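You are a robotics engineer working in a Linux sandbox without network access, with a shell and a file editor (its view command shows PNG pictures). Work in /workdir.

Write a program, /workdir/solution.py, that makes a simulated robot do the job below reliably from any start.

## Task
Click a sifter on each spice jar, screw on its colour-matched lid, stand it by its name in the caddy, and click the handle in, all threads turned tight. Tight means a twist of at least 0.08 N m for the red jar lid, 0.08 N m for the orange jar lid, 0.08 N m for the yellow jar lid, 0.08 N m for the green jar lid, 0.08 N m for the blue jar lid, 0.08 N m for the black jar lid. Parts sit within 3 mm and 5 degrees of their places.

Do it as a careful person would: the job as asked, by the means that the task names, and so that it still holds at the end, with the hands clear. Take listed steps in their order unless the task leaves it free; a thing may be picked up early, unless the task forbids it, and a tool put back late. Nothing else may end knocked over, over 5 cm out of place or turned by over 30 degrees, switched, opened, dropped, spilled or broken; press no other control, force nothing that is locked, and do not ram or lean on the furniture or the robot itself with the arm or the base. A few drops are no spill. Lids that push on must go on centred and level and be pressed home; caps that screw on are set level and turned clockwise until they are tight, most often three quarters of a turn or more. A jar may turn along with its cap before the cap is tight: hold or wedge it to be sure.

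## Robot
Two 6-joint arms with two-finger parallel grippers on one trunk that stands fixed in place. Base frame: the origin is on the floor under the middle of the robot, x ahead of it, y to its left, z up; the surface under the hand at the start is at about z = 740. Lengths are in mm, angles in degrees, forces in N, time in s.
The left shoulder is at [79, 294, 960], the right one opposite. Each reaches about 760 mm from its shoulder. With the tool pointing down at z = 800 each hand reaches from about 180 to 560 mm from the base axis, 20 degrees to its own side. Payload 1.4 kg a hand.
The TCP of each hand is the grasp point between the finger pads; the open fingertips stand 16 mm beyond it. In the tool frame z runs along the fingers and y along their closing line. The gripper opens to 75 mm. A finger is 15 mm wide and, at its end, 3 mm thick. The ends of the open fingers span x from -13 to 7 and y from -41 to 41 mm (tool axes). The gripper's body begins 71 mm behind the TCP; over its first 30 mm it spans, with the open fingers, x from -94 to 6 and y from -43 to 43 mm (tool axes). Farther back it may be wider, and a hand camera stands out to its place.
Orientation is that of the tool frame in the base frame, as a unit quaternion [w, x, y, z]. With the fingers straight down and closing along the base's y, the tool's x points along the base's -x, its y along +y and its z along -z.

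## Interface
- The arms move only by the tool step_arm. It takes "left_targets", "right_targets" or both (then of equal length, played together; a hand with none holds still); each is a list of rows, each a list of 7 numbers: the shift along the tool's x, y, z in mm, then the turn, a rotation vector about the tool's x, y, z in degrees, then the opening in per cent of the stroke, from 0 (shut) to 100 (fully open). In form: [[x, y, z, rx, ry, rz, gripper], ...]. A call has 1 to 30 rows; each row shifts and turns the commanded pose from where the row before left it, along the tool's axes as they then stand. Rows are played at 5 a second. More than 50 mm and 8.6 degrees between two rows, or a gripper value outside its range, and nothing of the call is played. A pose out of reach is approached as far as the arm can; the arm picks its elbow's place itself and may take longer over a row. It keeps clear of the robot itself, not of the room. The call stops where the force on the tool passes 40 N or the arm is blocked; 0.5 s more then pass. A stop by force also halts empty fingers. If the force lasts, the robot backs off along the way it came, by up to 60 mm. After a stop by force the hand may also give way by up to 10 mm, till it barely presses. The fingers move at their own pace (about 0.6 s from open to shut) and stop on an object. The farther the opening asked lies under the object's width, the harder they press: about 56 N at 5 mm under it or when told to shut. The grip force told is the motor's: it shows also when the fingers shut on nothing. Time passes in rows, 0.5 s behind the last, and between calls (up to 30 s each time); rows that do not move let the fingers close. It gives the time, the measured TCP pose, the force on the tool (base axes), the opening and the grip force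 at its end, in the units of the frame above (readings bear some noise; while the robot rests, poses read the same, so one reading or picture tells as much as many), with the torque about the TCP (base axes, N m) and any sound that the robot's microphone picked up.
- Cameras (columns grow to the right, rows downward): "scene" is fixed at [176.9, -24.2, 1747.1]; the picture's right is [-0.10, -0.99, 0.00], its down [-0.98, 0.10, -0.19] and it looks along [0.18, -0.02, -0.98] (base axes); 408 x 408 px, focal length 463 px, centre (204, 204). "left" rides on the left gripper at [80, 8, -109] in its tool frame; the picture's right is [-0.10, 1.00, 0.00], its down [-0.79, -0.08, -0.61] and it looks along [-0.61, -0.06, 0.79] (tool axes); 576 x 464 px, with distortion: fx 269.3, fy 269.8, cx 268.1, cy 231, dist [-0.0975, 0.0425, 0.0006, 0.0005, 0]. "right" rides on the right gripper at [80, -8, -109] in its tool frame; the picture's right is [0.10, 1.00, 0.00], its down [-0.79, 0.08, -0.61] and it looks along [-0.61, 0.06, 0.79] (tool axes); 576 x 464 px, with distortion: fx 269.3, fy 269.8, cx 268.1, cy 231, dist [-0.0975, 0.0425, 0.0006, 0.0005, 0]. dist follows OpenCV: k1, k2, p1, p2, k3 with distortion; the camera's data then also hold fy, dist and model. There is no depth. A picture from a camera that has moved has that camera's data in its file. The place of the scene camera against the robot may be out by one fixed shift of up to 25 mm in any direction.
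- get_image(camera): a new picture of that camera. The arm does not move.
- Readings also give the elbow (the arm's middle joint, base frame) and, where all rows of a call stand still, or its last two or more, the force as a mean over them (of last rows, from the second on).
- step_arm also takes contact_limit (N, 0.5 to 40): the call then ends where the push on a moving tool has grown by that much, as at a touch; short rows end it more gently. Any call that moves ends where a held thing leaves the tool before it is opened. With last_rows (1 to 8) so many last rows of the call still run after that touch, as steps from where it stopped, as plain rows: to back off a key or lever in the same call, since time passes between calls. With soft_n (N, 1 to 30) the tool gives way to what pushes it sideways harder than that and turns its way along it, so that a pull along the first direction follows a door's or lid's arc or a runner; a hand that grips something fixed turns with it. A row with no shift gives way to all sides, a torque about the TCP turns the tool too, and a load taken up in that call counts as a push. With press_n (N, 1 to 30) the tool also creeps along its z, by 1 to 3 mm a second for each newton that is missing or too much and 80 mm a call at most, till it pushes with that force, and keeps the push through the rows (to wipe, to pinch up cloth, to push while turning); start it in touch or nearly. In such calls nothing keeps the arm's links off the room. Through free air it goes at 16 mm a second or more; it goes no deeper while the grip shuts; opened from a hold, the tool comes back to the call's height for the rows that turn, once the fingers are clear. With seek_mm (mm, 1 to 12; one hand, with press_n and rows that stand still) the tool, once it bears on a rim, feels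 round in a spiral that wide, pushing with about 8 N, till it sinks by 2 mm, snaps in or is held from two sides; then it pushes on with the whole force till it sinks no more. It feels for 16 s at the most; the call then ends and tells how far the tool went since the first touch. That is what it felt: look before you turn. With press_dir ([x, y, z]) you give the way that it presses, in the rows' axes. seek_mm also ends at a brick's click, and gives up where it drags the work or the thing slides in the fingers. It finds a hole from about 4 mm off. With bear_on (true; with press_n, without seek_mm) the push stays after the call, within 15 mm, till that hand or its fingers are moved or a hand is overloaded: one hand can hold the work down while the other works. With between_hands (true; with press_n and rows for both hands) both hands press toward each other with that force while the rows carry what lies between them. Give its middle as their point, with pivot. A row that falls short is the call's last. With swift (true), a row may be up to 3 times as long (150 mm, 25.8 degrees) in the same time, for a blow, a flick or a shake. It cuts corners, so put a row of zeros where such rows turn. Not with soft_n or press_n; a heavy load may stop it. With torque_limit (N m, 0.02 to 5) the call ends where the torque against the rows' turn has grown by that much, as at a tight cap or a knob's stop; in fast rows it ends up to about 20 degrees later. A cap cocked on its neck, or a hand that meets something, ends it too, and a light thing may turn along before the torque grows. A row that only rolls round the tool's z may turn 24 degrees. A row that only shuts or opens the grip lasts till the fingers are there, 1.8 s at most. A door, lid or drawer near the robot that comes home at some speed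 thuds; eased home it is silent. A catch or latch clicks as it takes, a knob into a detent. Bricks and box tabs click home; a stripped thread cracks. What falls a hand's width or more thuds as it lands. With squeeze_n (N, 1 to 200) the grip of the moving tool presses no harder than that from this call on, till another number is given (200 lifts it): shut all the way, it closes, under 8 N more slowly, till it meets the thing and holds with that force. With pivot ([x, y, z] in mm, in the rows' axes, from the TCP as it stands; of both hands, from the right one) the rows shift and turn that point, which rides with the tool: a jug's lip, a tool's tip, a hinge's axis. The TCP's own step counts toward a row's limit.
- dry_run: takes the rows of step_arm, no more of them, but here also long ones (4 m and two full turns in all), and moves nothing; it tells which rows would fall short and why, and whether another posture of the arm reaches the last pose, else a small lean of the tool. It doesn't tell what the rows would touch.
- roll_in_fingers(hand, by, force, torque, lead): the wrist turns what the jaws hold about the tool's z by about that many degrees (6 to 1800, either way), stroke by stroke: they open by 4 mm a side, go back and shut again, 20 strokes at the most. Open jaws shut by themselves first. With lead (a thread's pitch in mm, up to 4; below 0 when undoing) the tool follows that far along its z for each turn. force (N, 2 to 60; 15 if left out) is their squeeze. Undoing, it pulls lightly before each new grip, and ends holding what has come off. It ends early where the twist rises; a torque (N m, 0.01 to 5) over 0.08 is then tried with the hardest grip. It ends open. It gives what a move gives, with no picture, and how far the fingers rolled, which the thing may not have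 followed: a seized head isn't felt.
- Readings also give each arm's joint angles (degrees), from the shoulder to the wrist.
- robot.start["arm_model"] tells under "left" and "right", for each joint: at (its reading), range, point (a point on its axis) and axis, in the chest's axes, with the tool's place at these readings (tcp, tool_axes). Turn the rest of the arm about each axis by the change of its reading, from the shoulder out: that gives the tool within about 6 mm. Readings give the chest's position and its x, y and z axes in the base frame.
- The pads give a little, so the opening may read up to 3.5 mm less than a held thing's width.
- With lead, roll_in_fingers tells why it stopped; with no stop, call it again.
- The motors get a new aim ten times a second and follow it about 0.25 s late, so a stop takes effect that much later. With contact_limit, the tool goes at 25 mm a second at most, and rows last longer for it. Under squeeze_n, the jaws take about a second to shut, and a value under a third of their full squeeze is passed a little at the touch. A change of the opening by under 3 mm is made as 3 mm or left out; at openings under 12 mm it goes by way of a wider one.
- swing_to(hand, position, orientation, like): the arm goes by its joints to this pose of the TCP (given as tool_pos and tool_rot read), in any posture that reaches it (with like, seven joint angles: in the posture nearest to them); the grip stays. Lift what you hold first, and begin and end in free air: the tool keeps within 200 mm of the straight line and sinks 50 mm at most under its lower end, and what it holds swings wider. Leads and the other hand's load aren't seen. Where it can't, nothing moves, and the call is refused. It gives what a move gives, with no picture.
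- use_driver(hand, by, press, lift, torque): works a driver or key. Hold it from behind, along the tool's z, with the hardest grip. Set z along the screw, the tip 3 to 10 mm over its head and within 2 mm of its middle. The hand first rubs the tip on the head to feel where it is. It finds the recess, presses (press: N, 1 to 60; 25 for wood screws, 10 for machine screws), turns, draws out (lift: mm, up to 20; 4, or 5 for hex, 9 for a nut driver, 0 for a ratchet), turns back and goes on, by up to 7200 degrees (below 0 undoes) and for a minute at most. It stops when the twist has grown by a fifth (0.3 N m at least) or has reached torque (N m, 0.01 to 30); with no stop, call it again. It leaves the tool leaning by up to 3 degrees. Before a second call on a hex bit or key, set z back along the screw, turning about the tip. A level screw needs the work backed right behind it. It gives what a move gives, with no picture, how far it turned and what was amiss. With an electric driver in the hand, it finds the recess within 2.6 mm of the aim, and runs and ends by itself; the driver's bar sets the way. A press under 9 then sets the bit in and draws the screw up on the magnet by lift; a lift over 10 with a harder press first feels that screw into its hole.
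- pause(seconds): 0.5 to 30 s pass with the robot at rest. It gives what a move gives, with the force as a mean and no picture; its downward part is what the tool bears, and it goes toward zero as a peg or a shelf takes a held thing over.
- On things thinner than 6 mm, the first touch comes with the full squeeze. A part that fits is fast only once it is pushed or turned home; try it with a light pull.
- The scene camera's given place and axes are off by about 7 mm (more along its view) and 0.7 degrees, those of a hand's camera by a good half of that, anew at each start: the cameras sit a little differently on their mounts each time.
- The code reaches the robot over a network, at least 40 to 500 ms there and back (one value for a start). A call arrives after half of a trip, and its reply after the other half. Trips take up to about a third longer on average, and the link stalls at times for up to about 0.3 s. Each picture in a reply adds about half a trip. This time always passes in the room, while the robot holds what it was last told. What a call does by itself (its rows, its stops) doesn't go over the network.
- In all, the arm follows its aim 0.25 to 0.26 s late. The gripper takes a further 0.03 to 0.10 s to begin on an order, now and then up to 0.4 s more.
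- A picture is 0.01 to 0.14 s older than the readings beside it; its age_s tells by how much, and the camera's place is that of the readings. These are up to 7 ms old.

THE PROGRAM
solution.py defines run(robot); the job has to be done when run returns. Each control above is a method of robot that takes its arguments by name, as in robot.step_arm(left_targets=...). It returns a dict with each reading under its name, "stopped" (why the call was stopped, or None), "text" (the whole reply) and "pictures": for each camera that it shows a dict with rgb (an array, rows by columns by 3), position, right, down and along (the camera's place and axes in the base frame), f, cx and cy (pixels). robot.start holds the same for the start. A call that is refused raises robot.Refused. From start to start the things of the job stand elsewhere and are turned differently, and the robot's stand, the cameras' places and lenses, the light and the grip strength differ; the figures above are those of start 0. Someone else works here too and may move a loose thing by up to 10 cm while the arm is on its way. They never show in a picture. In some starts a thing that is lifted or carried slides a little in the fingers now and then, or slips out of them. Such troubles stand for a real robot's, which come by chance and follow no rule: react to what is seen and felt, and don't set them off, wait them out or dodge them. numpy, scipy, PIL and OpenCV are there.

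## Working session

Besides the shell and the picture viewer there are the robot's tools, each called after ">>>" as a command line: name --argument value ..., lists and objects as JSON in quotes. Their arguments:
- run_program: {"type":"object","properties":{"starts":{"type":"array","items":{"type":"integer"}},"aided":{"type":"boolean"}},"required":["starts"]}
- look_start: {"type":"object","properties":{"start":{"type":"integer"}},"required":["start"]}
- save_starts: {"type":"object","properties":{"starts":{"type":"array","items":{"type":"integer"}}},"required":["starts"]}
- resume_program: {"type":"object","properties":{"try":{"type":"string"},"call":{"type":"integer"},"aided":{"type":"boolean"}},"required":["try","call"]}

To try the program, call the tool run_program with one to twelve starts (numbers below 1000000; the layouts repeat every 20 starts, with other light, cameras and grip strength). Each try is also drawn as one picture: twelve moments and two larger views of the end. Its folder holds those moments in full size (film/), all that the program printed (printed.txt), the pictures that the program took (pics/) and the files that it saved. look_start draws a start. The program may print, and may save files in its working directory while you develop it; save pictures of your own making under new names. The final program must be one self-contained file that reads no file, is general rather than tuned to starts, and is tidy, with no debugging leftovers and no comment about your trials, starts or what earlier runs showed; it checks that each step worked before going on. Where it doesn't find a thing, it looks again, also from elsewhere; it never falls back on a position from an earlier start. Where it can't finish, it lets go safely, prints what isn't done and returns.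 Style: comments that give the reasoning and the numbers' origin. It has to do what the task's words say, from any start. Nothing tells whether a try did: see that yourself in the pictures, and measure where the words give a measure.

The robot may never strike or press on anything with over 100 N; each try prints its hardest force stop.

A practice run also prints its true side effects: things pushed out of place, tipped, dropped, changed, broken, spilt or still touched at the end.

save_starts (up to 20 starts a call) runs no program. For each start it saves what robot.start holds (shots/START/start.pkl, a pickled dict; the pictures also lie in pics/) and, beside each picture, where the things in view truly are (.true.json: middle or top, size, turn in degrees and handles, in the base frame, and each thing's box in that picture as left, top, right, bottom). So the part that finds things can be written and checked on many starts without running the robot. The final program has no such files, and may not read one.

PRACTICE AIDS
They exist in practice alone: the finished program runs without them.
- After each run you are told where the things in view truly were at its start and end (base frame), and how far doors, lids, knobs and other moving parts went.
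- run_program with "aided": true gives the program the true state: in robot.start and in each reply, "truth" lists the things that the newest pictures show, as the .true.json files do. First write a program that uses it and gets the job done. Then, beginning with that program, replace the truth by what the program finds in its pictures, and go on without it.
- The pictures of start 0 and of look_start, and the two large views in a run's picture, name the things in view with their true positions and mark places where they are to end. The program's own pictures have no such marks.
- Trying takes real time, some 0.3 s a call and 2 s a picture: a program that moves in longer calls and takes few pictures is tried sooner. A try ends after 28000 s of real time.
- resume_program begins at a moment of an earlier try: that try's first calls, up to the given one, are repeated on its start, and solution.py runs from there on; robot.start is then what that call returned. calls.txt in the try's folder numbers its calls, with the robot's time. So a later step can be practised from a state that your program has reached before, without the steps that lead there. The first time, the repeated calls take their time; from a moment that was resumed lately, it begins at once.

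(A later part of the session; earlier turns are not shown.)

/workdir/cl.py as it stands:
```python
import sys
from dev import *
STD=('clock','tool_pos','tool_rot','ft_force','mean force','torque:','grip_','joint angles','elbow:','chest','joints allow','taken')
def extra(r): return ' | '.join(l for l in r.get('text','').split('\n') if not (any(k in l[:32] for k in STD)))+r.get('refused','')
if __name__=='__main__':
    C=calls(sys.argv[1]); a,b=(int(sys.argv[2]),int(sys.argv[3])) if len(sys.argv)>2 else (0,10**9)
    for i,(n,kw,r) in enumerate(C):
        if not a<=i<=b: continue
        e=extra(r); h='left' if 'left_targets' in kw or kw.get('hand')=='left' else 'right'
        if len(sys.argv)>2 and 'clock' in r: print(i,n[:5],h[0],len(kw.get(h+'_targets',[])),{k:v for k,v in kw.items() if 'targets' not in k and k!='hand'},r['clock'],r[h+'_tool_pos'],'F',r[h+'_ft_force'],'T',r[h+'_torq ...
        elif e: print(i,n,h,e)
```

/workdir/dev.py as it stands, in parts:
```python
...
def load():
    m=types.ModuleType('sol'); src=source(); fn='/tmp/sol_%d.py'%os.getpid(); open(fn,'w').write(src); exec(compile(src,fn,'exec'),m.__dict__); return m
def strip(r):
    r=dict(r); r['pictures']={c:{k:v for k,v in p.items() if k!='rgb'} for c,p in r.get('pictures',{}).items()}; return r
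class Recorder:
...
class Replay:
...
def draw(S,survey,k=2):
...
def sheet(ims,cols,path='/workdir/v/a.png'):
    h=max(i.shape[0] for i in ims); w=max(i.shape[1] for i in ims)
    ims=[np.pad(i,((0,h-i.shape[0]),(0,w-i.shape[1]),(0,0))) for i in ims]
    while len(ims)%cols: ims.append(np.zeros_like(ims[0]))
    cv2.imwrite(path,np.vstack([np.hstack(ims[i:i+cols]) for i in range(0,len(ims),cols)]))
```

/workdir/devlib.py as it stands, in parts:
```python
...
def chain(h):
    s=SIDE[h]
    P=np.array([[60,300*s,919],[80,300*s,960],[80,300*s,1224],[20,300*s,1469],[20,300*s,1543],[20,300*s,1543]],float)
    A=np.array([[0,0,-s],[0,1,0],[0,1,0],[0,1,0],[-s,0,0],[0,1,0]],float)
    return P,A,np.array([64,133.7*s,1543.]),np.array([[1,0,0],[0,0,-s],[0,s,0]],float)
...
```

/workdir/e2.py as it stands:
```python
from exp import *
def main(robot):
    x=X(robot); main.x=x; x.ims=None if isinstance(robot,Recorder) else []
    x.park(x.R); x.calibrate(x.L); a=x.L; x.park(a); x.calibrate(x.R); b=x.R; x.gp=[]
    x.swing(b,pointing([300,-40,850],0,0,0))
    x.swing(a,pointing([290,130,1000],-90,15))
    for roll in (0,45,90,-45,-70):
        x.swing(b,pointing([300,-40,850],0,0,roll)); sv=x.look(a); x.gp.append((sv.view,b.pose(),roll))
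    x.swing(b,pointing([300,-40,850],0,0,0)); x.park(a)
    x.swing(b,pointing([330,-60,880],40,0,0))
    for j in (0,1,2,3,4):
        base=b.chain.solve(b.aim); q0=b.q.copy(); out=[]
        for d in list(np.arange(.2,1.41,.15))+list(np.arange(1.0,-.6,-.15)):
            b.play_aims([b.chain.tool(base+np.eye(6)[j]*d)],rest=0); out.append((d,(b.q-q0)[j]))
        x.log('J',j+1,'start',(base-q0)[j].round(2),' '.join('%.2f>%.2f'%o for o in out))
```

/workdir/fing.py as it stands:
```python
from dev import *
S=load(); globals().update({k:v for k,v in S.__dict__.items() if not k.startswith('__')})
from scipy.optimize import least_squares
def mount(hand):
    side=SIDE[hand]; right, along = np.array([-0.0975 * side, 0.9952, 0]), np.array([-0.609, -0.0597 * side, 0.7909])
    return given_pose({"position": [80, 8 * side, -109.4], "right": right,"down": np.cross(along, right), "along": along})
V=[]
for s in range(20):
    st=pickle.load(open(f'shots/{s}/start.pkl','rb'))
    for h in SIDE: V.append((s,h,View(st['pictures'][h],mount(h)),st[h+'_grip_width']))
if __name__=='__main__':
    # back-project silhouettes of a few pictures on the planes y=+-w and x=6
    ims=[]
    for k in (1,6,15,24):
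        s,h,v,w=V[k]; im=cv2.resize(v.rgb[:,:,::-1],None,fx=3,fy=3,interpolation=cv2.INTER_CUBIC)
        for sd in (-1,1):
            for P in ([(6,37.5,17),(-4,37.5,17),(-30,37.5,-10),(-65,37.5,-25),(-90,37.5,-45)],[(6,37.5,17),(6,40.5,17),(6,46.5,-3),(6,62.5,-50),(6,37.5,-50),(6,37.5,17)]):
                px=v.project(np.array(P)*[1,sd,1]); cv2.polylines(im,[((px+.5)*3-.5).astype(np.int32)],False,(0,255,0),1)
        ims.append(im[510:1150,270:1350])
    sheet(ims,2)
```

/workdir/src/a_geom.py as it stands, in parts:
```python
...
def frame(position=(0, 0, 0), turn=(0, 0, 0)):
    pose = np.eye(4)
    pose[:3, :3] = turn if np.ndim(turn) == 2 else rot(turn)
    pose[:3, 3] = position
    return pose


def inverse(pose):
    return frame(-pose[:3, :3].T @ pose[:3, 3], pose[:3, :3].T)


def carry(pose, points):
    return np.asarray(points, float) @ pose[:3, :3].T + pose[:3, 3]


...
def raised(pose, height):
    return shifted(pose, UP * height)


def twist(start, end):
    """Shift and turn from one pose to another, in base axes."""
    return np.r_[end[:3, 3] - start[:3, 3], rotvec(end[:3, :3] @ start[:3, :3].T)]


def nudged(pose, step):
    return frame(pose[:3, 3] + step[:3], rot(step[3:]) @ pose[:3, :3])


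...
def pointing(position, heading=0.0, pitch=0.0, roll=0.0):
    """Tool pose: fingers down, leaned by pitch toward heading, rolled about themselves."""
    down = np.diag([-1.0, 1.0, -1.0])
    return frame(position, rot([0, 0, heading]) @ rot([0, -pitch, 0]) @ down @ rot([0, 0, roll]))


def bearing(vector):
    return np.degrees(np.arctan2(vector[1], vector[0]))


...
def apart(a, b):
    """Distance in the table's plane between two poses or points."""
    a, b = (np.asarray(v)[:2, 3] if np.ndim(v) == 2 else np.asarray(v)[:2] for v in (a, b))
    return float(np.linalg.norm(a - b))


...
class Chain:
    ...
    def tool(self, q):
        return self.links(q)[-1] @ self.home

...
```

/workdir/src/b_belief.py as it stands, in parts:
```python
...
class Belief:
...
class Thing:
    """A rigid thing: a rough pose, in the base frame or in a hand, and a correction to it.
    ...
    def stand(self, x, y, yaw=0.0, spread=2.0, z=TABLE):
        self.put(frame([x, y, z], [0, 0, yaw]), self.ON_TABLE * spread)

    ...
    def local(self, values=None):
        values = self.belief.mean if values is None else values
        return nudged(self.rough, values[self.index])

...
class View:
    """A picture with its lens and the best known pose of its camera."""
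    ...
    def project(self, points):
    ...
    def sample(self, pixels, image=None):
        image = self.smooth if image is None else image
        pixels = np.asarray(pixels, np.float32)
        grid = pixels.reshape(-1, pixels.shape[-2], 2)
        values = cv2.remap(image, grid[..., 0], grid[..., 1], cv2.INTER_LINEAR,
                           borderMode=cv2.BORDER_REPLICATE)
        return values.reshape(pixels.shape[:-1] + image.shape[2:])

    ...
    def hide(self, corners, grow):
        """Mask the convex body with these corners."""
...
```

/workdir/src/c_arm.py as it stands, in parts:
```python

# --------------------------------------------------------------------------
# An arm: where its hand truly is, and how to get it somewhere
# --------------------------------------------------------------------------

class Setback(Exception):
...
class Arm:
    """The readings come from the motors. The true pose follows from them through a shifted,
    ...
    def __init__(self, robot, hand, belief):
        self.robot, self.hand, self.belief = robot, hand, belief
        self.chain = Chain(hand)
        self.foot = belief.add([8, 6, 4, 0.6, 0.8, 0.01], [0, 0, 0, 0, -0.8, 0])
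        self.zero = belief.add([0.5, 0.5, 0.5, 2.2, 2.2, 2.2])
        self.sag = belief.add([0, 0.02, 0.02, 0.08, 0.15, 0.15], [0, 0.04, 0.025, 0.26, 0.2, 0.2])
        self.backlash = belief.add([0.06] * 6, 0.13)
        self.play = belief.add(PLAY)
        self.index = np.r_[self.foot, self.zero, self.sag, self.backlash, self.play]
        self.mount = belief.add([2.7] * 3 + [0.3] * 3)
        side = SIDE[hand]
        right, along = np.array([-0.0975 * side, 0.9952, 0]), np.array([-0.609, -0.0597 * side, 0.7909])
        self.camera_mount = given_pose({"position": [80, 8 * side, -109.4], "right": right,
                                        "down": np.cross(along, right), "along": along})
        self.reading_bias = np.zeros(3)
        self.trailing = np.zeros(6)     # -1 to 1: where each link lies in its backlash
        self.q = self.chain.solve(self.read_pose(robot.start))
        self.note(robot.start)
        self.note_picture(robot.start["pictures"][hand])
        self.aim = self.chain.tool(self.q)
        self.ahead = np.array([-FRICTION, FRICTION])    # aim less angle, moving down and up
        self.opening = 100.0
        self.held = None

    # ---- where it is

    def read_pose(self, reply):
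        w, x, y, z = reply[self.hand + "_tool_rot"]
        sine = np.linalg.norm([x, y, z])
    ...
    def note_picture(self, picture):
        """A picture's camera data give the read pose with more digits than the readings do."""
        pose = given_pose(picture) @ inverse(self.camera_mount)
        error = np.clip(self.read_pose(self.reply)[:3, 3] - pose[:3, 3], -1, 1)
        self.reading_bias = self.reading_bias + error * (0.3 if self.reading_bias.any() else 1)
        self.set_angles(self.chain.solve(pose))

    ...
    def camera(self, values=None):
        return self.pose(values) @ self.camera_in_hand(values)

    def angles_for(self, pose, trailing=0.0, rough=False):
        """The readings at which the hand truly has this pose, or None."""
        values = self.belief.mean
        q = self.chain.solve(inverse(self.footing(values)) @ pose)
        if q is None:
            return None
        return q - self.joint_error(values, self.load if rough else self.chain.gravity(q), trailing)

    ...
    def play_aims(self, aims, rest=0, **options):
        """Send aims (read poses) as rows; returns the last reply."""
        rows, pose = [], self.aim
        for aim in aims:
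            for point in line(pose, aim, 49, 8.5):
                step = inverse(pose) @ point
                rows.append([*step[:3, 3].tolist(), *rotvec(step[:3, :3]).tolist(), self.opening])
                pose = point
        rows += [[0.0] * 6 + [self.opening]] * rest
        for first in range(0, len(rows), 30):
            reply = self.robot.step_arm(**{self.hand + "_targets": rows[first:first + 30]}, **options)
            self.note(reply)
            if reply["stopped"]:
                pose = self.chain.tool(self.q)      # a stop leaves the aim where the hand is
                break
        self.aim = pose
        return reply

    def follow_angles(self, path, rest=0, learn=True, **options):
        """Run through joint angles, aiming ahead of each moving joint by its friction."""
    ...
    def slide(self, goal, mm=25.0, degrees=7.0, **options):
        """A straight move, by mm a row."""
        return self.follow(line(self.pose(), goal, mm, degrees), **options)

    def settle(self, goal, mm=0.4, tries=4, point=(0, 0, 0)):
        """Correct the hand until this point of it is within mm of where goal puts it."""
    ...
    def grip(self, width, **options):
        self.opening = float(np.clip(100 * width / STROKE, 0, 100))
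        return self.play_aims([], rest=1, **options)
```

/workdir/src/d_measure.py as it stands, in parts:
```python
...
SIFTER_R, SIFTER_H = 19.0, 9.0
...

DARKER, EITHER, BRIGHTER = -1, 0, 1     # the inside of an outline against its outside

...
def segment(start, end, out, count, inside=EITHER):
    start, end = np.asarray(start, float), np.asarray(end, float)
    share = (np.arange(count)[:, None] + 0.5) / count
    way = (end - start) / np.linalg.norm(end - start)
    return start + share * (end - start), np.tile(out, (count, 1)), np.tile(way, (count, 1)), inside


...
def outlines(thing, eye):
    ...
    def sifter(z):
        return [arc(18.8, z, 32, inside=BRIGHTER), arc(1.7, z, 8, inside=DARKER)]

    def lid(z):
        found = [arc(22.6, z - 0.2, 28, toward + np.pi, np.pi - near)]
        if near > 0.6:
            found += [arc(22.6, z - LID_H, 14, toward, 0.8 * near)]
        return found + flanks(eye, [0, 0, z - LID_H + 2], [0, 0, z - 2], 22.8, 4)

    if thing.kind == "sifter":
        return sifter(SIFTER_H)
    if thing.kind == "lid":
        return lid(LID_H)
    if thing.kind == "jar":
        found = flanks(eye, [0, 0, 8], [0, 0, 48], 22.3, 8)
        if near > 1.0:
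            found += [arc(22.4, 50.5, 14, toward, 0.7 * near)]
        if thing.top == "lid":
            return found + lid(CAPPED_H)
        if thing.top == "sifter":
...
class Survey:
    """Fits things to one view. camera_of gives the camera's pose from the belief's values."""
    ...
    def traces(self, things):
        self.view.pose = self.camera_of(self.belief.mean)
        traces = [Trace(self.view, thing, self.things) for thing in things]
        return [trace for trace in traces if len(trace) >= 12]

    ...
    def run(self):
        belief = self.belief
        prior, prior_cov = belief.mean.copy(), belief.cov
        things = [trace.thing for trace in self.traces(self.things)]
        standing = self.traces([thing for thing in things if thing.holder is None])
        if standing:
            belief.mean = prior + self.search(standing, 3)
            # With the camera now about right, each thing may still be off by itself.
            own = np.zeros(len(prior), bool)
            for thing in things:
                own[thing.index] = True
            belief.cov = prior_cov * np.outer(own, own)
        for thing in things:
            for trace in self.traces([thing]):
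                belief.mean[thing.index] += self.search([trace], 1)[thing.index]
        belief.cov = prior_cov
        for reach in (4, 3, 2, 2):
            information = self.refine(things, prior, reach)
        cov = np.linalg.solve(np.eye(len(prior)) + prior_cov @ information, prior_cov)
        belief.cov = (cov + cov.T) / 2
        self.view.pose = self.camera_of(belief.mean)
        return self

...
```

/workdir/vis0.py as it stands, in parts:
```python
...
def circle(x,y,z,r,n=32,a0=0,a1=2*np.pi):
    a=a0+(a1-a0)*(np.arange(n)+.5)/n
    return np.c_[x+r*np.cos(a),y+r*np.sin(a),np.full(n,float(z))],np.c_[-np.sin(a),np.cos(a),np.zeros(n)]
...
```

View /workdir/v/a.png

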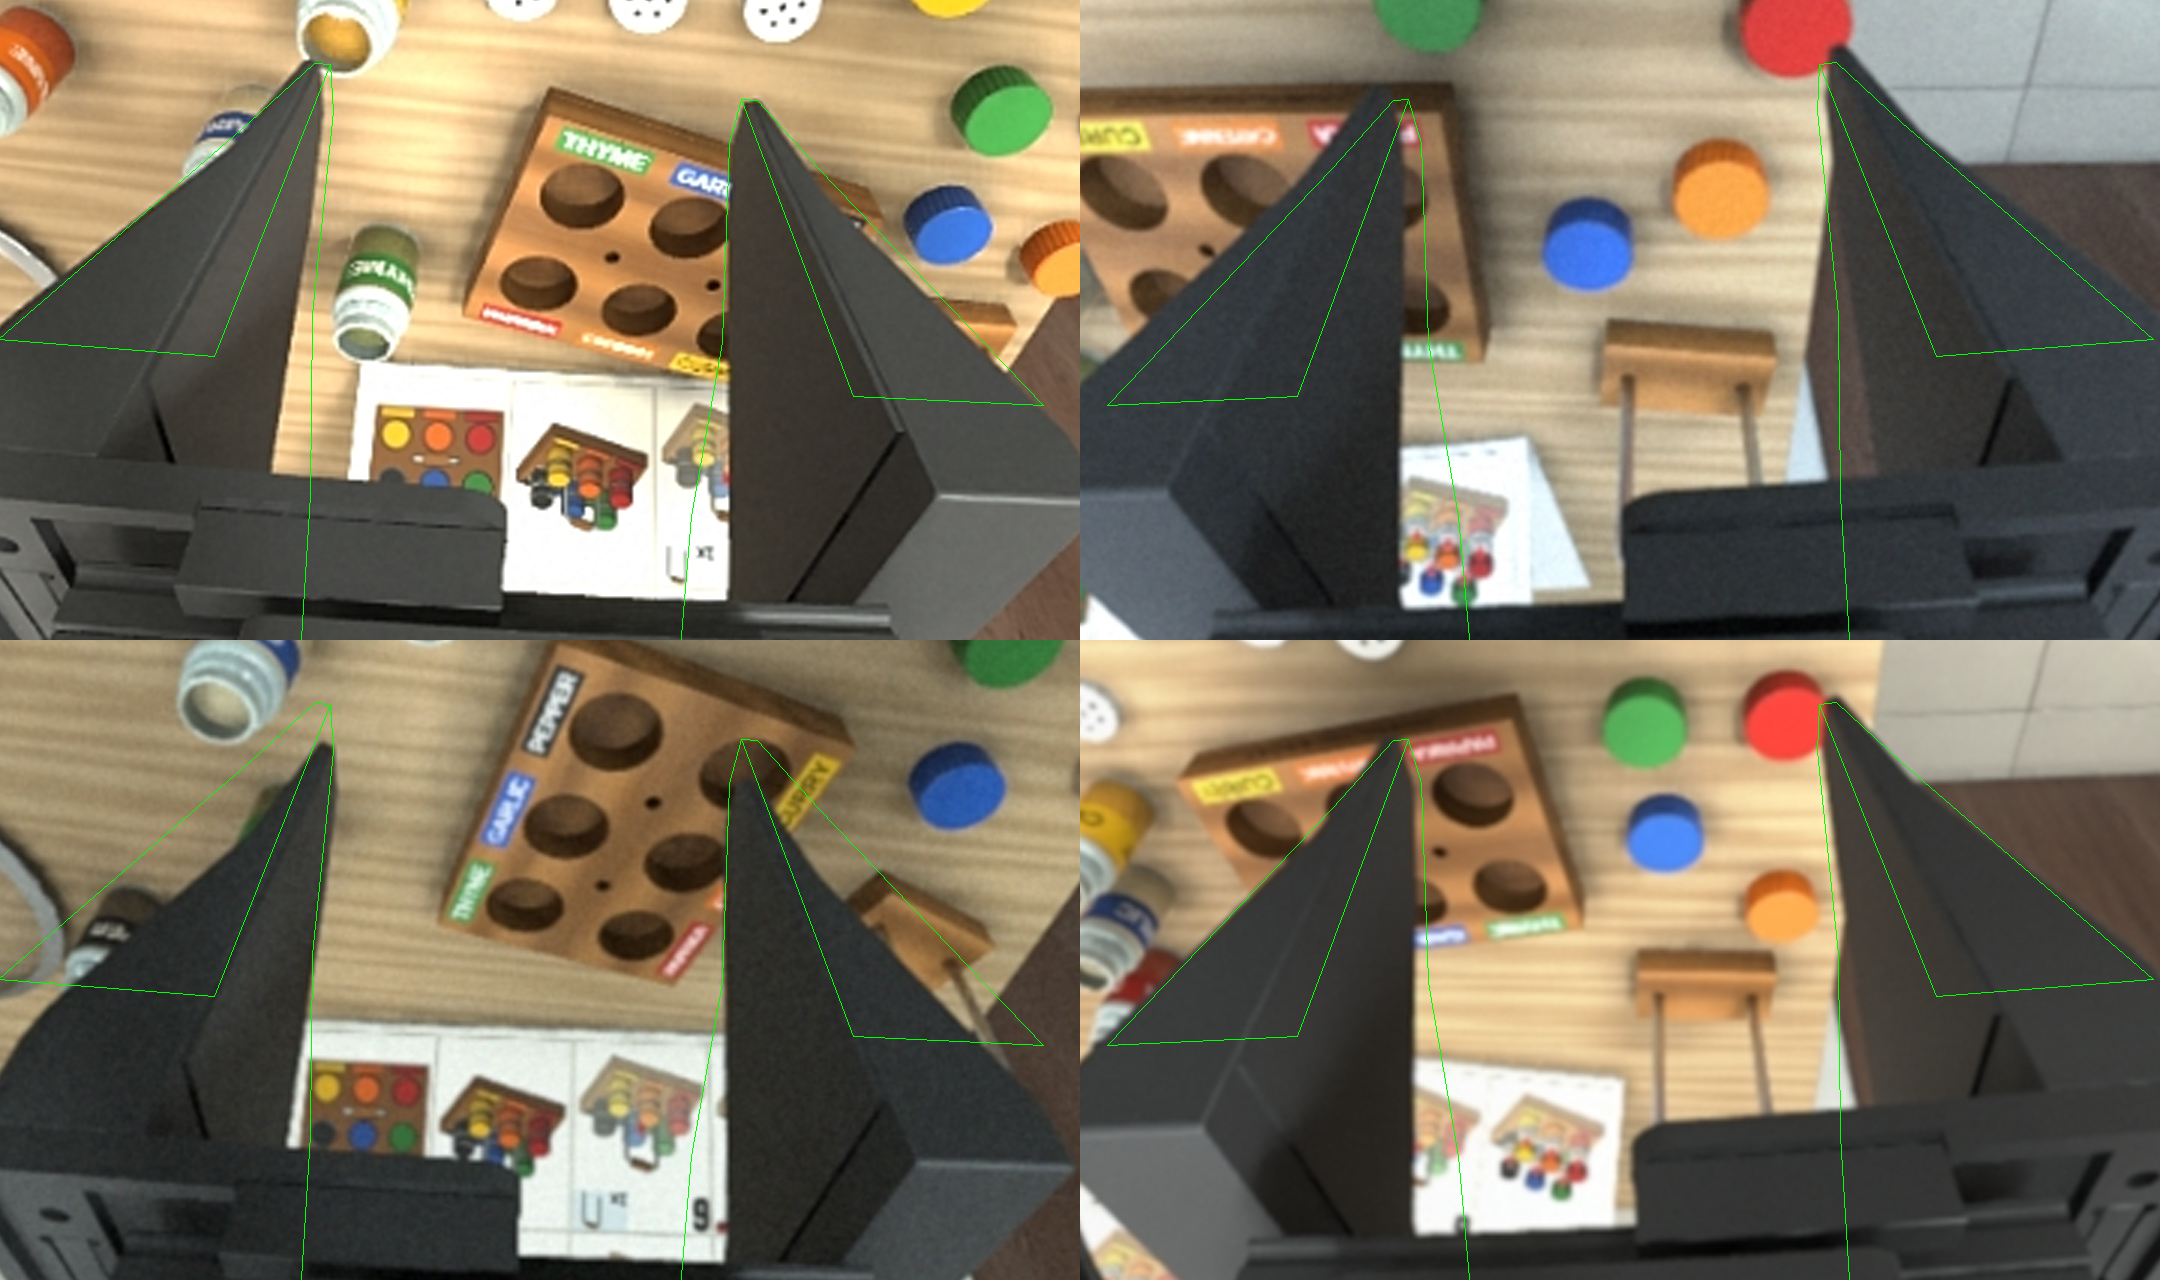

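```bash
cd /workdir && cat > fing2.py <<'E'
from fing import *
from scipy.sparse import lil_matrix
# chains of vertices (x, y-w, z); outward direction sign in the image decided by the chain
IN=np.array([(5.5,0,16.5),(-4,0,16.5),(-14,.3,4),(-30,1.5,-12),(-48,3,-25),(-70,5,-40)],float)
OUT=np.array([(5.5,3,16.5),(5,6,3),(4,10,-12),(3,18,-32),(2,26,-52)],float)
G0=np.r_[IN.ravel(),OUT.ravel()]
def model(g,w):
    I=g[:IN.size].reshape(-1,3); O=g[IN.size:].reshape(-1,3); pts=[];way=[];sg=[];seg=[]
    for sd in (-1,1):
        k=0
        for P,s,cnt in ((I,-1,(2,4,6,6,6)),(O,1,(4,5,6,6)),(np.array([I[0],O[0]]),0,(1,))):
            P=(P+[0,w/2,0])*[1,sd,1]
            for a,b,c in zip(P,P[1:],cnt):
                u=(np.arange(c)[:,None]+.5)/c; pts.append(a+u*(b-a)); way.append(np.tile(b-a,(c,1))); sg.append(np.tile([0,s*sd,1.0*(s==0)],(c,1))); seg+= [k]*c; k+=1
    return np.vstack(pts),np.vstack(way),np.vstack(sg),np.array(seg)
def geo(v,h,m,g,w):
    v.pose=nudged(mount(h),m); p,way,out,seg=model(g,w); px=v.project(p); t=v.project(p+.01*way)-px; n=t[:,::-1]*[1,-1]; n/=np.linalg.norm(n,axis=1,keepdims=True)
    n*=np.sign(((v.project(p+.1*out)-px)*n).sum(1))[:,None]; return px,n,seg
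def edges(v,px,n,reach):
    o=np.arange(-reach,reach+.1,.25); P=px+o[:,None,None]*n
    a=v.sample(P-.6*n).mean(-1); b=v.sample(P+.6*n).mean(-1); c=(b-a)
    ins=v.sample(P-2.5*n).mean(-1); outs=v.sample(P+2.5*n).mean(-1)
    c=c*(ins<110)*(outs>ins+30)
    k=c.argmax(0); e=np.arange(len(px)); k=np.clip(k,1,len(o)-2); l,t,hh=(c[k+i,e] for i in (-1,0,1))
    off=o[k]+.125*(l-hh)/np.minimum(l-2*t+hh,-1e-6)
    return px+np.clip(off,-reach,reach)[:,None]*n,(t>12)&(px[:,1]<325)
g=G0.copy(); M=np.zeros((len(V),6))
for it,reach in enumerate((16,10,6,4,3,2,2)):
    obs=[]
    for i,(s,h,v,w) in enumerate(V):
        px,n,seg=geo(v,h,M[i],g,w); e,ok=edges(v,px,n,reach); obs.append((e,ok,n))
    def res(z):
        g=z[:len(G0)]; M=z[len(G0):].reshape(-1,6); r=[]
        for i,(s,h,v,w) in enumerate(V):
            px,n,_=geo(v,h,M[i],g,w); e,ok,n0=obs[i]; d=((px-e)*n).sum(1)*ok/(.2*reach); r.append(np.sign(d)*np.sqrt(np.log1p(d*d))*(.6))
        sg=np.full(len(G0),2.); sg[[1,4]]=.05; sg[2]=.5
        return np.concatenate(r+[(M/[2.6,2.6,2.6,.25,.25,.25]).ravel(),(g-G0)/sg])
    npt=len(obs[0][0]); sp=lil_matrix((npt*len(V)+M.size+len(G0),len(G0)+M.size),dtype=int)
    sp[:npt*len(V),:len(G0)]=1
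    for i in range(len(V)): sp[i*npt:(i+1)*npt,len(G0)+6*i:len(G0)+6*i+6]=1
    for i in range(M.size): sp[npt*len(V)+i,len(G0)+i]=1
    for i in range(len(G0)): sp[npt*len(V)+M.size+i,i]=1
    z=least_squares(res,np.r_[g,M.ravel()],jac_sparsity=sp,max_nfev=8,diff_step=None,x_scale='jac').x; g=z[:len(G0)]; M=z[len(G0):].reshape(-1,6)
    D=np.array([np.where(obs[i][1],((geo(v,h,M[i],g,w)[0]-obs[i][0])*obs[i][2]).sum(1),np.nan) for i,(s,h,v,w) in enumerate(V)])
    print(reach,np.nanmedian(abs(D)),np.isfinite(D).mean(),M.mean(0),M.std(0),flush=True)
print(g.reshape(-1,3)); print(np.nanmedian(D,0)); print(np.isfinite(D).mean(0)); pickle.dump((g,M),open('fing.pkl','wb'))
ims=[]
for k in (1,6,15,24):
    s,h,v,w=V[k]; im=cv2.resize(v.rgb[:,:,::-1],None,fx=3,fy=3,interpolation=cv2.INTER_CUBIC)
    for p in geo(v,h,M[k],g,w)[0]: cv2.circle(im,tuple(int(x) for x in ((p+.5)*3-.5)*16),24,(0,255,0),-1,cv2.LINE_AA,4)
    ims.append(im[510:1150,270:1350])
sheet([cv2.resize(i,None,fx=.75,fy=.75,interpolation=cv2.INTER_AREA) for i in ims],2)
E
time python fing2.py 2>&1 | grep -v Warn
```

```text
16 0.7368243047770333 0.7307065217391304 [-0.13  0.08  0.08 -0.01 -0.    0.  ] [3.19 2.12 1.54 0.04 0.05 0.04]
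10 0.430998903352367 0.7127717391304348 [-0.12  0.06  0.26 -0.02  0.    0.01] [3.53 2.23 2.28 0.05 0.04 0.05]
6 0.25071702276066105 0.6866847826086957 [-0.13  0.03  0.3  -0.03  0.    0.01] [3.75 2.26 3.04 0.08 0.05 0.06]
4 0.17102675681861612 0.6698369565217391 [-0.12  0.02  0.47 -0.03  0.01  0.01] [3.84 2.27 3.32 0.1  0.07 0.08]
3 0.15039147635315886 0.657608695652174 [-0.14  0.02  0.45 -0.03  0.01  0.01] [3.88 2.27 3.48 0.12 0.09 0.09]
2 0.128188392714891 0.6489130434782608 [-0.12  0.01  0.57 -0.03  0.01  0.01] [3.91 2.27 3.55 0.14 0.12 0.1 ]
2 0.12944581916531583 0.647554347826087 [-0.13  0.01  0.52 -0.03  0.01  0.01] [3.91 2.27 3.57 0.14 0.12 0.11]
  print(g.reshape(-1,3)); print(np.nanmedian(D,0)); print(np.isfinite(D).mean(0)); pickle.dump((g,M),open('fing.pkl','wb'))
[[  5.37   0.02  16.06]
 [ -5.3    0.    15.38]
 [-17.55   0.26   3.71]
 [-30.47   0.98 -11.37]
 [-46.48   2.4  -27.04]
 [-69.95   4.98 -40.09]
 [  5.24   3.26  14.06]
 [  5.29   5.26   2.84]
 [  5.11   7.84 -10.78]
 [  4.94  17.09 -32.45]
 [  5.85  24.25 -52.46]]
[ 0.06  0.01 -0.01  0.01  0.12  0.12 -0.03 -0.11 -0.07 -0.02 -0.01  0.    0.01  0.07  0.06  0.01  0.   -0.08 -0.02   nan   nan   nan   nan   nan  0.02 -0.02  0.01 -0.02 -0.01 -0.01  0.02 -0.03  0.02
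 -0.02  0.02  0.06  0.04  0.02  0.01  0.02  0.02 -0.08 -0.11  0.06  0.18 -1.59  0.16 -0.04 -0.09  0.03  0.04  0.04  0.04 -0.02 -0.1  -0.08 -0.1  -0.01  0.04 -0.    0.01  0.01  0.   -0.05 -0.01   nan
   nan   nan   nan   nan  0.05 -0.04  0.01  0.05 -0.04  0.03  0.02  0.02  0.   -0.06 -0.05 -0.02 -0.02 -0.01 -0.04  0.03  0.02  0.05 -0.03 -0.07 -0.04 -1.42]
[0.85 0.75 0.8  0.8  0.8  0.78 0.8  0.8  0.82 0.85 0.85 0.93 0.9  0.9  0.97 1.   1.   0.7  0.2  0.   0.   0.   0.   0.   0.72 0.85 0.82 0.78 0.82 0.8  0.78 0.75 0.85 0.82 0.7  0.82 0.88 0.8  0.75
 0.75 0.85 0.82 0.85 0.95 0.93 0.8  0.78 0.88 0.78 0.72 0.7  0.6  0.72 0.7  0.72 0.7  0.68 0.78 0.72 0.75 0.7  0.7  0.6  0.38 0.1  0.   0.   0.   0.   0.   0.82 0.82 0.82 0.85 0.88 0.85 0.8  0.68
 0.65 0.53 0.55 0.53 0.4  0.53 0.47 0.45 0.42 0.47 0.47 0.4  0.3  0.78]
real	0m37.803s
user	0m37.799s
sys	0m0.208s
```

View /workdir/v/a.png

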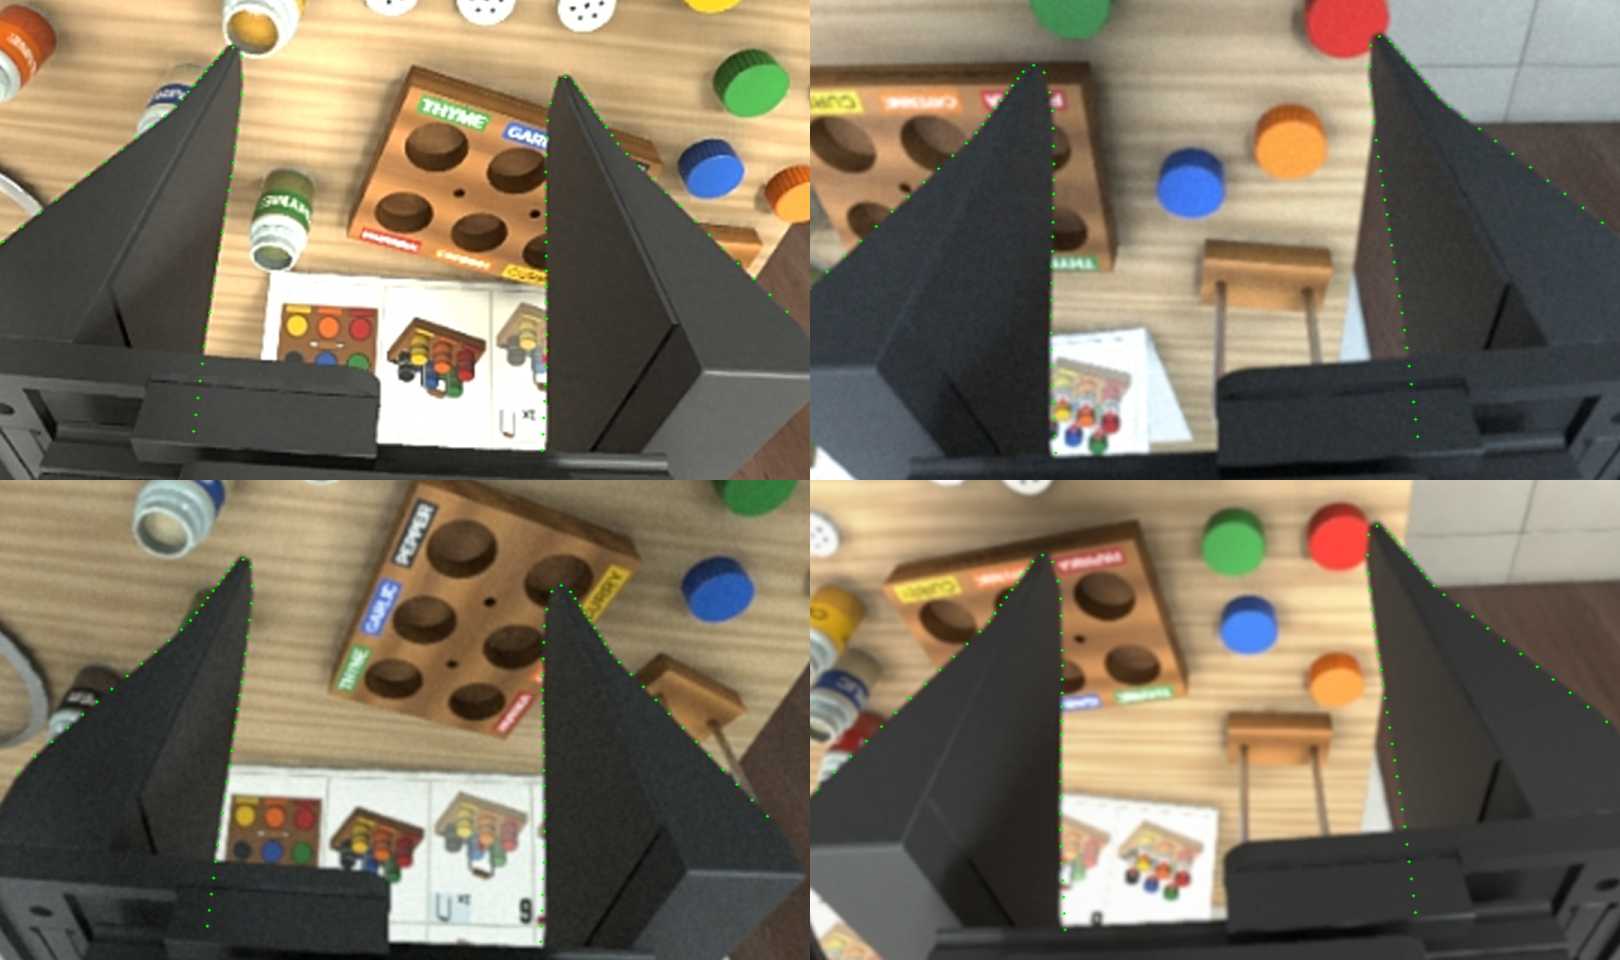

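```bash
cd /workdir && cat > /tmp/t.py <<'E'
import sys; sys.path.insert(0,'/workdir')
from dev import *
import e2,e1,contextlib
g,M=pickle.load(open('fing.pkl','rb'))
print('finger',M[0],M[1])
for m,run in ((e2,'006_start0'),(e1,'005_start0')):
    try:
        with contextlib.redirect_stdout(open('/tmp/replay.txt','w')): m.main(Replay(run))
    except End as e: pass
    x=m.main.x
    for a in (x.L,x.R): print(run,a.hand,x.b.mean[a.mount],np.sqrt(np.diag(x.b.cov))[a.mount])
print(np.linalg.norm(M[:,:3],axis=1))
print(M[22],M[23])
E
python /tmp/t.py; cat an7.py | head -20; ls *.pkl
```

```text
finger [ 1.27 -2.01 -0.72  0.15  0.08 -0.04] [-3.06  1.24  2.5   0.22 -0.01 -0.16]
006_start0 left [ 1.97 -1.61 -1.86 -0.1   0.18  0.01] [0.35 0.7  0.87 0.07 0.1  0.29]
006_start0 right [-1.68  1.44  2.08  0.31 -0.15 -0.  ] [0.54 0.76 0.99 0.09 0.12 0.29]
005_start0 left [ 1.71 -1.99 -2.92 -0.12  0.3   0.03] [0.26 0.66 0.7  0.06 0.07 0.29]
005_start0 right [-2.06  1.73  2.29  0.27 -0.23 -0.01] [0.44 0.69 0.81 0.08 0.11 0.29]
[2.48 4.14 5.42 5.27 1.64 4.69 9.89 4.02 3.82 3.18 1.29 3.54 9.33 2.98 1.18 5.72 6.82 5.77 5.61 8.64 8.29 2.73 2.69 8.85 4.76 8.42 6.68 4.01 3.55 5.4  4.84 9.81 4.61 3.23 7.51 6.97 3.42 6.23 6.54
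 7.71]
[-0.53  0.4   2.61  0.08  0.1  -0.11] [-6.42 -0.41  6.07  0.    0.04  0.03]
from an6 import *
np.set_printoptions(precision=2,suppress=True,linewidth=220,formatter={'float':lambda v:f'{v:6.2f}'})
for run,h in (('004_start0','left'),('004_start11','right')):
    D=load(run,h)
    # mount from the part that joints cannot explain is unobservable per picture: use prior fit
    A=[];b=[]
    for d in D:
        M=np.hstack([d['Jm'],d['Jq']]); C=np.linalg.inv(d['H']+1e-6*np.eye(6))*4+d['Jq']@np.diag([.3,.3,.3,.3,.3,.3])**2@d['Jq'].T
        W=np.linalg.cholesky(np.linalg.inv(C)).T; A.append(W@M); b.append(W@d['x'])
    A=np.vstack(A);b=np.concatenate(b); x=np.linalg.solve(A.T@A+np.diag(1/np.array([3]*3+[.4]*3+[3]*6)**2),A.T@b); print(run,h,x)
    qp=D[0]['q']
    for d in D:
        e=np.linalg.solve(d['Jq'],d['x']-d['Jm']@x[:6]); Ji=np.linalg.inv(d['Jq']); sd=np.sqrt(np.diag(Ji@np.linalg.inv(d['H']+1e-6*np.eye(6))@Ji.T))*2
        print('q',d['q'].round().astype(int),''.join('+' if v>0 else '-' for v in d['q']-qp),'e',e,'sd%.2f'%sd.max(),'tau',d['tau'][1:5]); qp=d['q']
fing.pkl
```

```bash
cd /workdir && python - <<'E'
import re
p='src/c_arm.py'; s=open(p).read()
s=s.replace("self.mount = belief.add([2.7] * 3 + [0.3] * 3)","self.mount = belief.add([3.5] * 3 + [0.25] * 3)")
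s=s.replace("""            if reply["stopped"]:
                pose = self.chain.tool(self.q)      # a stop leaves the aim where the hand is
                break
""","""            self.fell_short = f"{self.hand} hand out of reach" in reply["text"]
            if reply["stopped"] or self.fell_short:
                pose = self.chain.tool(self.q)      # either leaves the aim about where the hand is
                break
""")
s=s.replace("""        self.held = None

    # ---- where it is""","""        self.held = None
        self.fell_short = False
        self.fingers = Thing(belief, "fingers")
        self.fingers.put(np.eye(4), np.zeros(6), self)

    # ---- where it is""")
open(p,'w').write(s)
p='src/d_measure.py'; s=open(p).read()
s=s.replace('''DARKER, EITHER''','''# A finger's two edges as its hand's camera sees them: tool x, y beyond the pad, z.
FINGER_SLANT = np.array([[5.4, 0, 16.1], [-5.3, 0, 15.4], [-17.5, 0.3, 3.7], [-30.5, 1.0, -11.4],
                         [-46.5, 2.4, -27.0]])
FINGER_BACK = np.array([[5.2, 3.3, 14.1], [5.3, 5.3, 2.8], [5.1, 7.8, -10.8], [4.9, 17.1, -32.5],
                        [5.9, 24.3, -52.5]])

DARKER, EITHER''')
s=s.replace('''    if thing.kind == "sifter":
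        return sifter(SIFTER_H)
''','''    if thing.kind == "fingers":
        found = []
        for side, (edge, out) in itertools.product((-1, 1), ((FINGER_SLANT, -1), (FINGER_BACK, 1))):
            edge = (edge + [0, thing.holder.width / 2, 0]) * [1, side, 1]
            pieces = [segment(a, b, [0, side * out, 0], 5) for a, b in zip(edge, edge[1:])]
            found.append((*(np.vstack([piece[i] for piece in pieces]) for i in range(3)), DARKER))
        return found
    if thing.kind == "sifter":
        return sifter(SIFTER_H)
''')
s=s.replace('''

# --------------------------------------------------------------------------
# Measuring:''','''

def hide_hand(view, arm):
    pose = arm.pose()
    tip = np.vstack([FINGER_SLANT[:4], FINGER_BACK[:3], [[5.4, 3, 16.1]]])
    root = np.vstack([FINGER_SLANT[3:], FINGER_BACK[2:], [[-75, 6, -50], [6, 6, -62], [6, 28, -62]]])
    for side, part in itertools.product((-1, 1), (tip, root)):
        view.hide(carry(pose, (part + [0, arm.width / 2, 0]) * [1, side, 1]), 3)
    view.hide(carry(pose, list(itertools.product((-94, 8), (-66, 66), (-60, -130)))), 3)


# --------------------------------------------------------------------------
# Measuring:''')
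s=s.replace('''        standing = self.traces([thing for thing in things if thing.holder is None])''','''        standing = self.traces([thing for thing in things if thing.holder is None or thing.kind == "fingers"])''')
open(p,'w').write(s)
E
cat > exp.py <<'E'
"""aided scaffold for mechanical experiments"""
from dev import *
import cl
S=load(); globals().update({k:v for k,v in S.__dict__.items() if not k.startswith('__')})
COL=dict(paprika='red',cayenne='orange',curry='yellow',thyme='green',garlic='blue',pepper='black')
class X:
    def __init__(s,robot):
        s.robot=robot; s.b=Belief(); s.arms={h:Arm(robot,h,s.b) for h in SIDE}; s.things=[]; s.tr={}; s.f=open('log.txt','w') if isinstance(robot,Recorder) else sys.stdout; s.surveys=[]
        s.ims=None if isinstance(robot,Recorder) else []
        for i,t in enumerate(robot.start['truth']):
            n=t['name'].split(); k=n[-1]; th=Thing(s.b,k,COL.get(n[0]) if k=='jar' else n[0] if k=='lid' else None)
            th.stand(*t['centre'][:2],t['yaw'] if k=='caddy' else 0,0.4); s.things.append(th); s.tr[th]=i
        s.L,s.R=s.arms['left'],s.arms['right']
        for a in (s.L,s.R):
            v=View(robot.start['pictures'][a.hand],a.camera()); sv=Survey(s.b,v,a.camera,np.r_[a.index,a.mount],[a.fingers]).run(); s.log('mount',s.b.mean[a.mount],np.sqrt(np.diag(s.b.cov))[a.mount],sv.support.values())
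    def log(s,*a): print(f'[{s.robot.n}]',*a,file=s.f,flush=True)
    def get(s,kind,colour=None): return [t for t in s.things if t.kind==kind and t.colour==colour]
    def near(s,kind,p): return min((t for t in s.things if t.kind==kind),key=lambda t:apart(t.at,p))
    def truth(s,th):
        t=s.robot.truth[s.tr[th]]; return t['name'],t['centre'],t['yaw'],t['tilt'],t['foot_top_z']
    def look(s,a):
        p=s.robot.get_image(camera=a.hand)['pictures'][a.hand]; a.note_picture(p); v=View(p,a.camera()); hide_hand(v,a)
        before=a.camera(); t=time.time(); sv=Survey(s.b,v,a.camera,np.r_[a.index,a.mount],[t for t in s.things if t.rough is not None]).run(); s.surveys.append((s.robot.n,sv))
        s.log('look',a.hand,'jump',twist(before,a.camera()),'sup',np.array(list(sv.support.values())).round(1))
        if s.ims is not None: s.ims.append(draw(S,sv))
        return sv
    def swing(s,a,goal):
        q=a.angles_for(goal); n=int(max(3,np.ceil(abs(q-a.q).max()/5))); u=(1-np.cos(np.pi*np.arange(1,n+1)/n))/2
        r=a.follow_angles([a.q+(q-a.q)*k for k in u])
        if r['stopped'] or a.fell_short: s.log('STOP',cl.extra(r))
    def err(s,a,goal): return twist(goal,a.pose())
    def calibrate(s,a):
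        sd=SIDE[a.hand]
        for p,pit,roll,lean in (((380,60,960),0,0,0),((330,0,930),15,50,10),((430,90,930),25,-45,-10),((300,120,920),-5,-20,15)):
            p=np.array(p,float)*[1,sd,1]; g=pointing(p,bearing(p-a.chain.foot),pit)@frame(turn=[lean,0,0])@frame(turn=[0,0,roll*sd])
            s.swing(a,g); s.look(a)
    def park(s,a): s.swing(a,pointing([200,480*SIDE[a.hand],1000],50*SIDE[a.hand]))
    def say(s,a,what,*ths):
        r=a.reply; s.log(what,'tcp',a.pose()[:3,3],'F',a.force,'T',r[a.hand+'_torque'],'w',a.width,r[a.hand+'_grip_force'],cl.extra(r),*[s.truth(t)[1:] for t in ths])
    def pick(s,a,th,h,heading,pitch=0,width=60,**kw):
        """h: TCP height above thing's origin"""
        G=lambda: pointing(th.at+UP*h,heading,pitch)
        a.opening=100*width/75; s.swing(a,raised(G(),110)); a.slide(raised(G(),35)); s.look(a)
        a.slide(raised(G(),3),mm=8); s.look(a); a.settle(G(),.8,2); s.log('grasp err',s.err(a,G()))
        loc=inverse(a.pose())@th.pose(); a.grip(0,**kw); s.say(a,'gripped',th)
        loc=inverse(a.pose())@th.pose(); loc[1,3]=0
        th.put(loc,[.7,.3,.5,1,1,.01],a); a.held=th
        a.slide(raised(a.pose(),110)); s.say(a,'lifted',th)
    def goal(s,a,th,place):
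        """tool pose, keeping the tool's yaw, that puts the held thing at place (a point), upright"""
        cur=th.pose(); z=cur[:3,2]; fix=rot(np.degrees(np.cross(z,UP)))
        return frame(place,fix@cur[:3,:3])@inverse(th.local())
    def drop(s,a,th,width=60):
        p=th.pose(); a.grip(width); th.put(p,[1,1,1,.01,.01,.01]); a.held=None
E
cat > e3.py <<'E'
from exp import *
def main(robot):
    x=X(robot); main.x=x
    x.park(x.L); a=x.R; x.calibrate(a)
    sf=x.near('sifter',(283,-103)); jar=x.get('jar','yellow')[0]
    x.pick(a,sf,17.5,20,squeeze_n=30)
    G=lambda h: x.goal(a,sf,jar.at+UP*(80+h))
    a.slide(G(30)); x.look(a); x.log('inhand',twist(sf.rough,sf.local()))
    a.slide(G(8),mm=6); x.look(a); x.log('inhand',twist(sf.rough,sf.local()))
    a.settle(G(2),.5,3); x.log('err',x.err(a,G(2))); x.look(a);  x.log('err',x.err(a,G(2))); x.say(a,'over',sf,jar)
    a.slide(G(-4),mm=1.5,learn=False); x.say(a,'down',sf,jar)
    a.slide(G(-8),mm=1.5,learn=False); x.say(a,'down',sf,jar)
    for n in (5,10,15,20,28):
        a.play_aims([],rest=6,press_n=n); x.say(a,'press %d'%n,sf,jar)
        x.robot.get_image(camera='right')
        if 'click' in a.reply['text']: break
    x.drop(a,sf); x.say(a,'open',sf,jar); a.slide(raised(a.pose(),40)); x.look(a); x.say(a,'end',sf,jar)
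E
cat > solution.py <<'E'
import sys; sys.path.insert(0,'/workdir')
import e3 as e, dev
def run(robot): e.main(dev.Recorder(robot))
E
python - <<'E'
import exp,pickle,numpy as np
from exp import *
g,M=pickle.load(open('fing.pkl','rb'))
class R: n=0
for s in range(20):
    r=R(); r.start=pickle.load(open(f'shots/{s}/start.pkl','rb')); b=Belief()
    for k,h in enumerate(SIDE):
        a=Arm(r,h,b); v=View(r.start['pictures'][h],a.camera()); sv=Survey(b,v,a.camera,np.r_[a.index,a.mount],[a.fingers]).run()
        print(s,h,b.mean[a.mount]-M[2*s+k],'%.2f'%sv.support[a.fingers],end='  ')
    print()
E
```

```text
0 left [-0.18 -0.55 -0.03 -0.1   0.13 -0.17] 0.82  0 right [ 0.07  0.19  0.35  0.06 -0.04  0.04] 0.96  
1 left [ 0.07  0.43  0.06  0.18 -0.01  0.04] 0.78  1 right [-0.12  0.05 -0.4   0.01  0.12  0.03] 0.96  
2 left [-0.14 -0.14  0.22  0.05  0.1  -0.09] 0.85  2 right [-0.19  0.09 -0.52  0.01  0.16  0.04] 0.91  
3 left [-0.05 -0.06  0.31 -0.01  0.04 -0.03] 0.80  3 right [-0.01  0.05 -0.38  0.03  0.03 -0.  ] 0.82  
4 left [ 0.2  -0.25  0.18  0.06 -0.07 -0.19] 0.65  4 right [-0.05 -0.26  0.17 -0.05  0.02 -0.09] 0.89  
5 left [ 0.17 -0.23  0.09 -0.04 -0.07 -0.07] 0.99  5 right [ 0.22  0.21  0.54  0.04 -0.18  0.06] 0.91  
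6 left [-0.6   0.44  0.02  0.02  0.25  0.21] 0.72  6 right [ 0.19  0.18 -0.22  0.02 -0.07  0.08] 0.96  
7 left [-3.07 -1.92  4.56 -0.15  0.02  0.08] 0.56  7 right [ 0.    0.1  -0.28  0.01  0.01  0.03] 0.89  
8 left [ 0.38  0.42  0.81  0.28 -0.2  -0.06] 0.86  8 right [-0.03  0.06  0.02 -0.04  0.06  0.05] 0.81  
9 left [-0.1  -0.27 -0.46 -0.03  0.11 -0.1 ] 0.56  9 right [ 0.05  0.47 -0.28  0.13 -0.01  0.1 ] 0.95  
10 left [-0.08 -0.56 -0.18 -0.16  0.1  -0.14] 0.90  10 right [-0.07 -0.2  -0.1  -0.03  0.08 -0.06] 0.96  
11 left [ 0.53 -0.4  -2.61 -0.08 -0.1   0.11] 0.34  11 right [-0.03 -0.    0.   -0.    0.04  0.01] 0.89  
12 left [-0.62 -0.52 -0.8  -0.24  0.36 -0.04] 0.90  12 right [-0.2   0.06  0.09  0.05  0.08 -0.02] 0.94  
13 left [-0.15 -0.04  0.27 -0.05  0.07  0.03] 0.88  13 right [ 0.03  0.19 -0.14  0.    0.01  0.09] 0.97  
14 left [-0.2  -0.39 -0.2  -0.15  0.1  -0.05] 0.78  14 right [ 0.14 -0.21  0.51 -0.04 -0.1  -0.07] 0.99  
15 left [-0.25 -0.16  0.25 -0.06  0.11 -0.03] 0.79  15 right [-0.18  0.43 -0.33  0.09  0.12  0.12] 0.96  
16 left [ 0.06 -0.29  0.75 -0.01 -0.04 -0.16] 0.75  16 right [-0.04  0.18  0.49  0.08 -0.03  0.01] 0.96  
17 left [-4.19 -2.22  6.22  0.25  0.21 -0.05] 0.72  17 right [-0.07  0.14 -0.14  0.03  0.08  0.05] 0.99  
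18 left [ 0.09 -0.06  0.23 -0.03 -0.04 -0.  ] 0.76  18 right [-0.3  -0.06 -0.09 -0.02  0.17 -0.02] 0.94  
19 left [-0.01 -1.04 -0.91 -0.19  0.12 -0.32] 0.76  19 right [ 0.06 -0.   -0.38 -0.01  0.02  0.01] 0.96  
```

>>> run_program --starts '[0]' --aided true

```text
start 0: the program ran to its end; ended at 56 s after 40 calls; force stops 0; side effects: none; picture: runs/007_start0/film.png
truly, at the start (base frame, mm): spice caddy middle [507.0, -5.0, 755.0], turned 75.0 degrees; paprika jar middle [531.0, -250.0, 780.0], turned -115.0 degrees; cayenne jar middle [397.0, -361.0, 780.0], turned -12.0 degrees; curry jar middle [343.0, -175.0, 780.0], turned 26.0 degrees; thyme jar middle [531.0, -175.0, 780.0], turned -115.0 degrees; garlic jar middle [438.0, -244.0, 780.0], turned -80.0 degrees; pepper jar middle [593.0, -334.0, 780.0], turned -76.0 degrees; sifter middle [343.0, -101.0, 745.0], turned -4.0 degrees; red jar lid middle [382.0, 246.0, 751.0], turned 167.0 degrees; sifter middle [283.0, -103.0, 745.0], turned -78.0 degrees; orange jar lid middle [492.0, 251.0, 751.0], turned 24.0 degrees; sifter middle [214.0, -76.0, 745.0], turned -71.0 degrees; yellow jar lid middle [312.0, 104.0, 751.0], turned 27.0 degrees; sifter middle [344.0, -38.0, 745.0], turned -86.0 degrees; green jar lid middle [390.0, 163.0, 751.0], turned 0.0 degrees; sifter middle [251.0, 3.0, 745.0], turned -86.0 degrees
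truly, at the end (base frame, mm): spice caddy middle [507.0, -5.0, 755.0], turned 75.0 degrees; paprika jar middle [531.0, -250.0, 780.0], turned -115.0 degrees; cayenne jar middle [397.0, -361.0, 780.0], turned -12.0 degrees; curry jar middle [344.0, -175.0, 780.0], turned 25.0 degrees; thyme jar middle [531.0, -175.0, 780.0], turned -115.0 degrees; garlic jar middle [438.0, -244.0, 780.0], turned -80.0 degrees; pepper jar middle [593.0, -334.0, 780.0], turned -76.0 degrees; sifter middle [343.0, -101.0, 745.0], turned -4.0 degrees; red jar lid middle [382.0, 246.0, 751.0], turned 167.0 degrees; sifter middle [344.0, -175.0, 817.0], turned -79.0 degrees; orange jar lid middle [492.0, 251.0, 751.0], turned 24.0 degrees; sifter middle [214.0, -76.0, 745.0], turned -71.0 degrees; yellow jar lid middle [312.0, 104.0, 751.0], turned 27.0 degrees; sifter middle [344.0, -38.0, 745.0], turned -86.0 degrees; green jar lid middle [390.0, 163.0, 751.0], turned 0.0 degrees; sifter middle [251.0, 3.0, 745.0], turned -86.0 degrees
```

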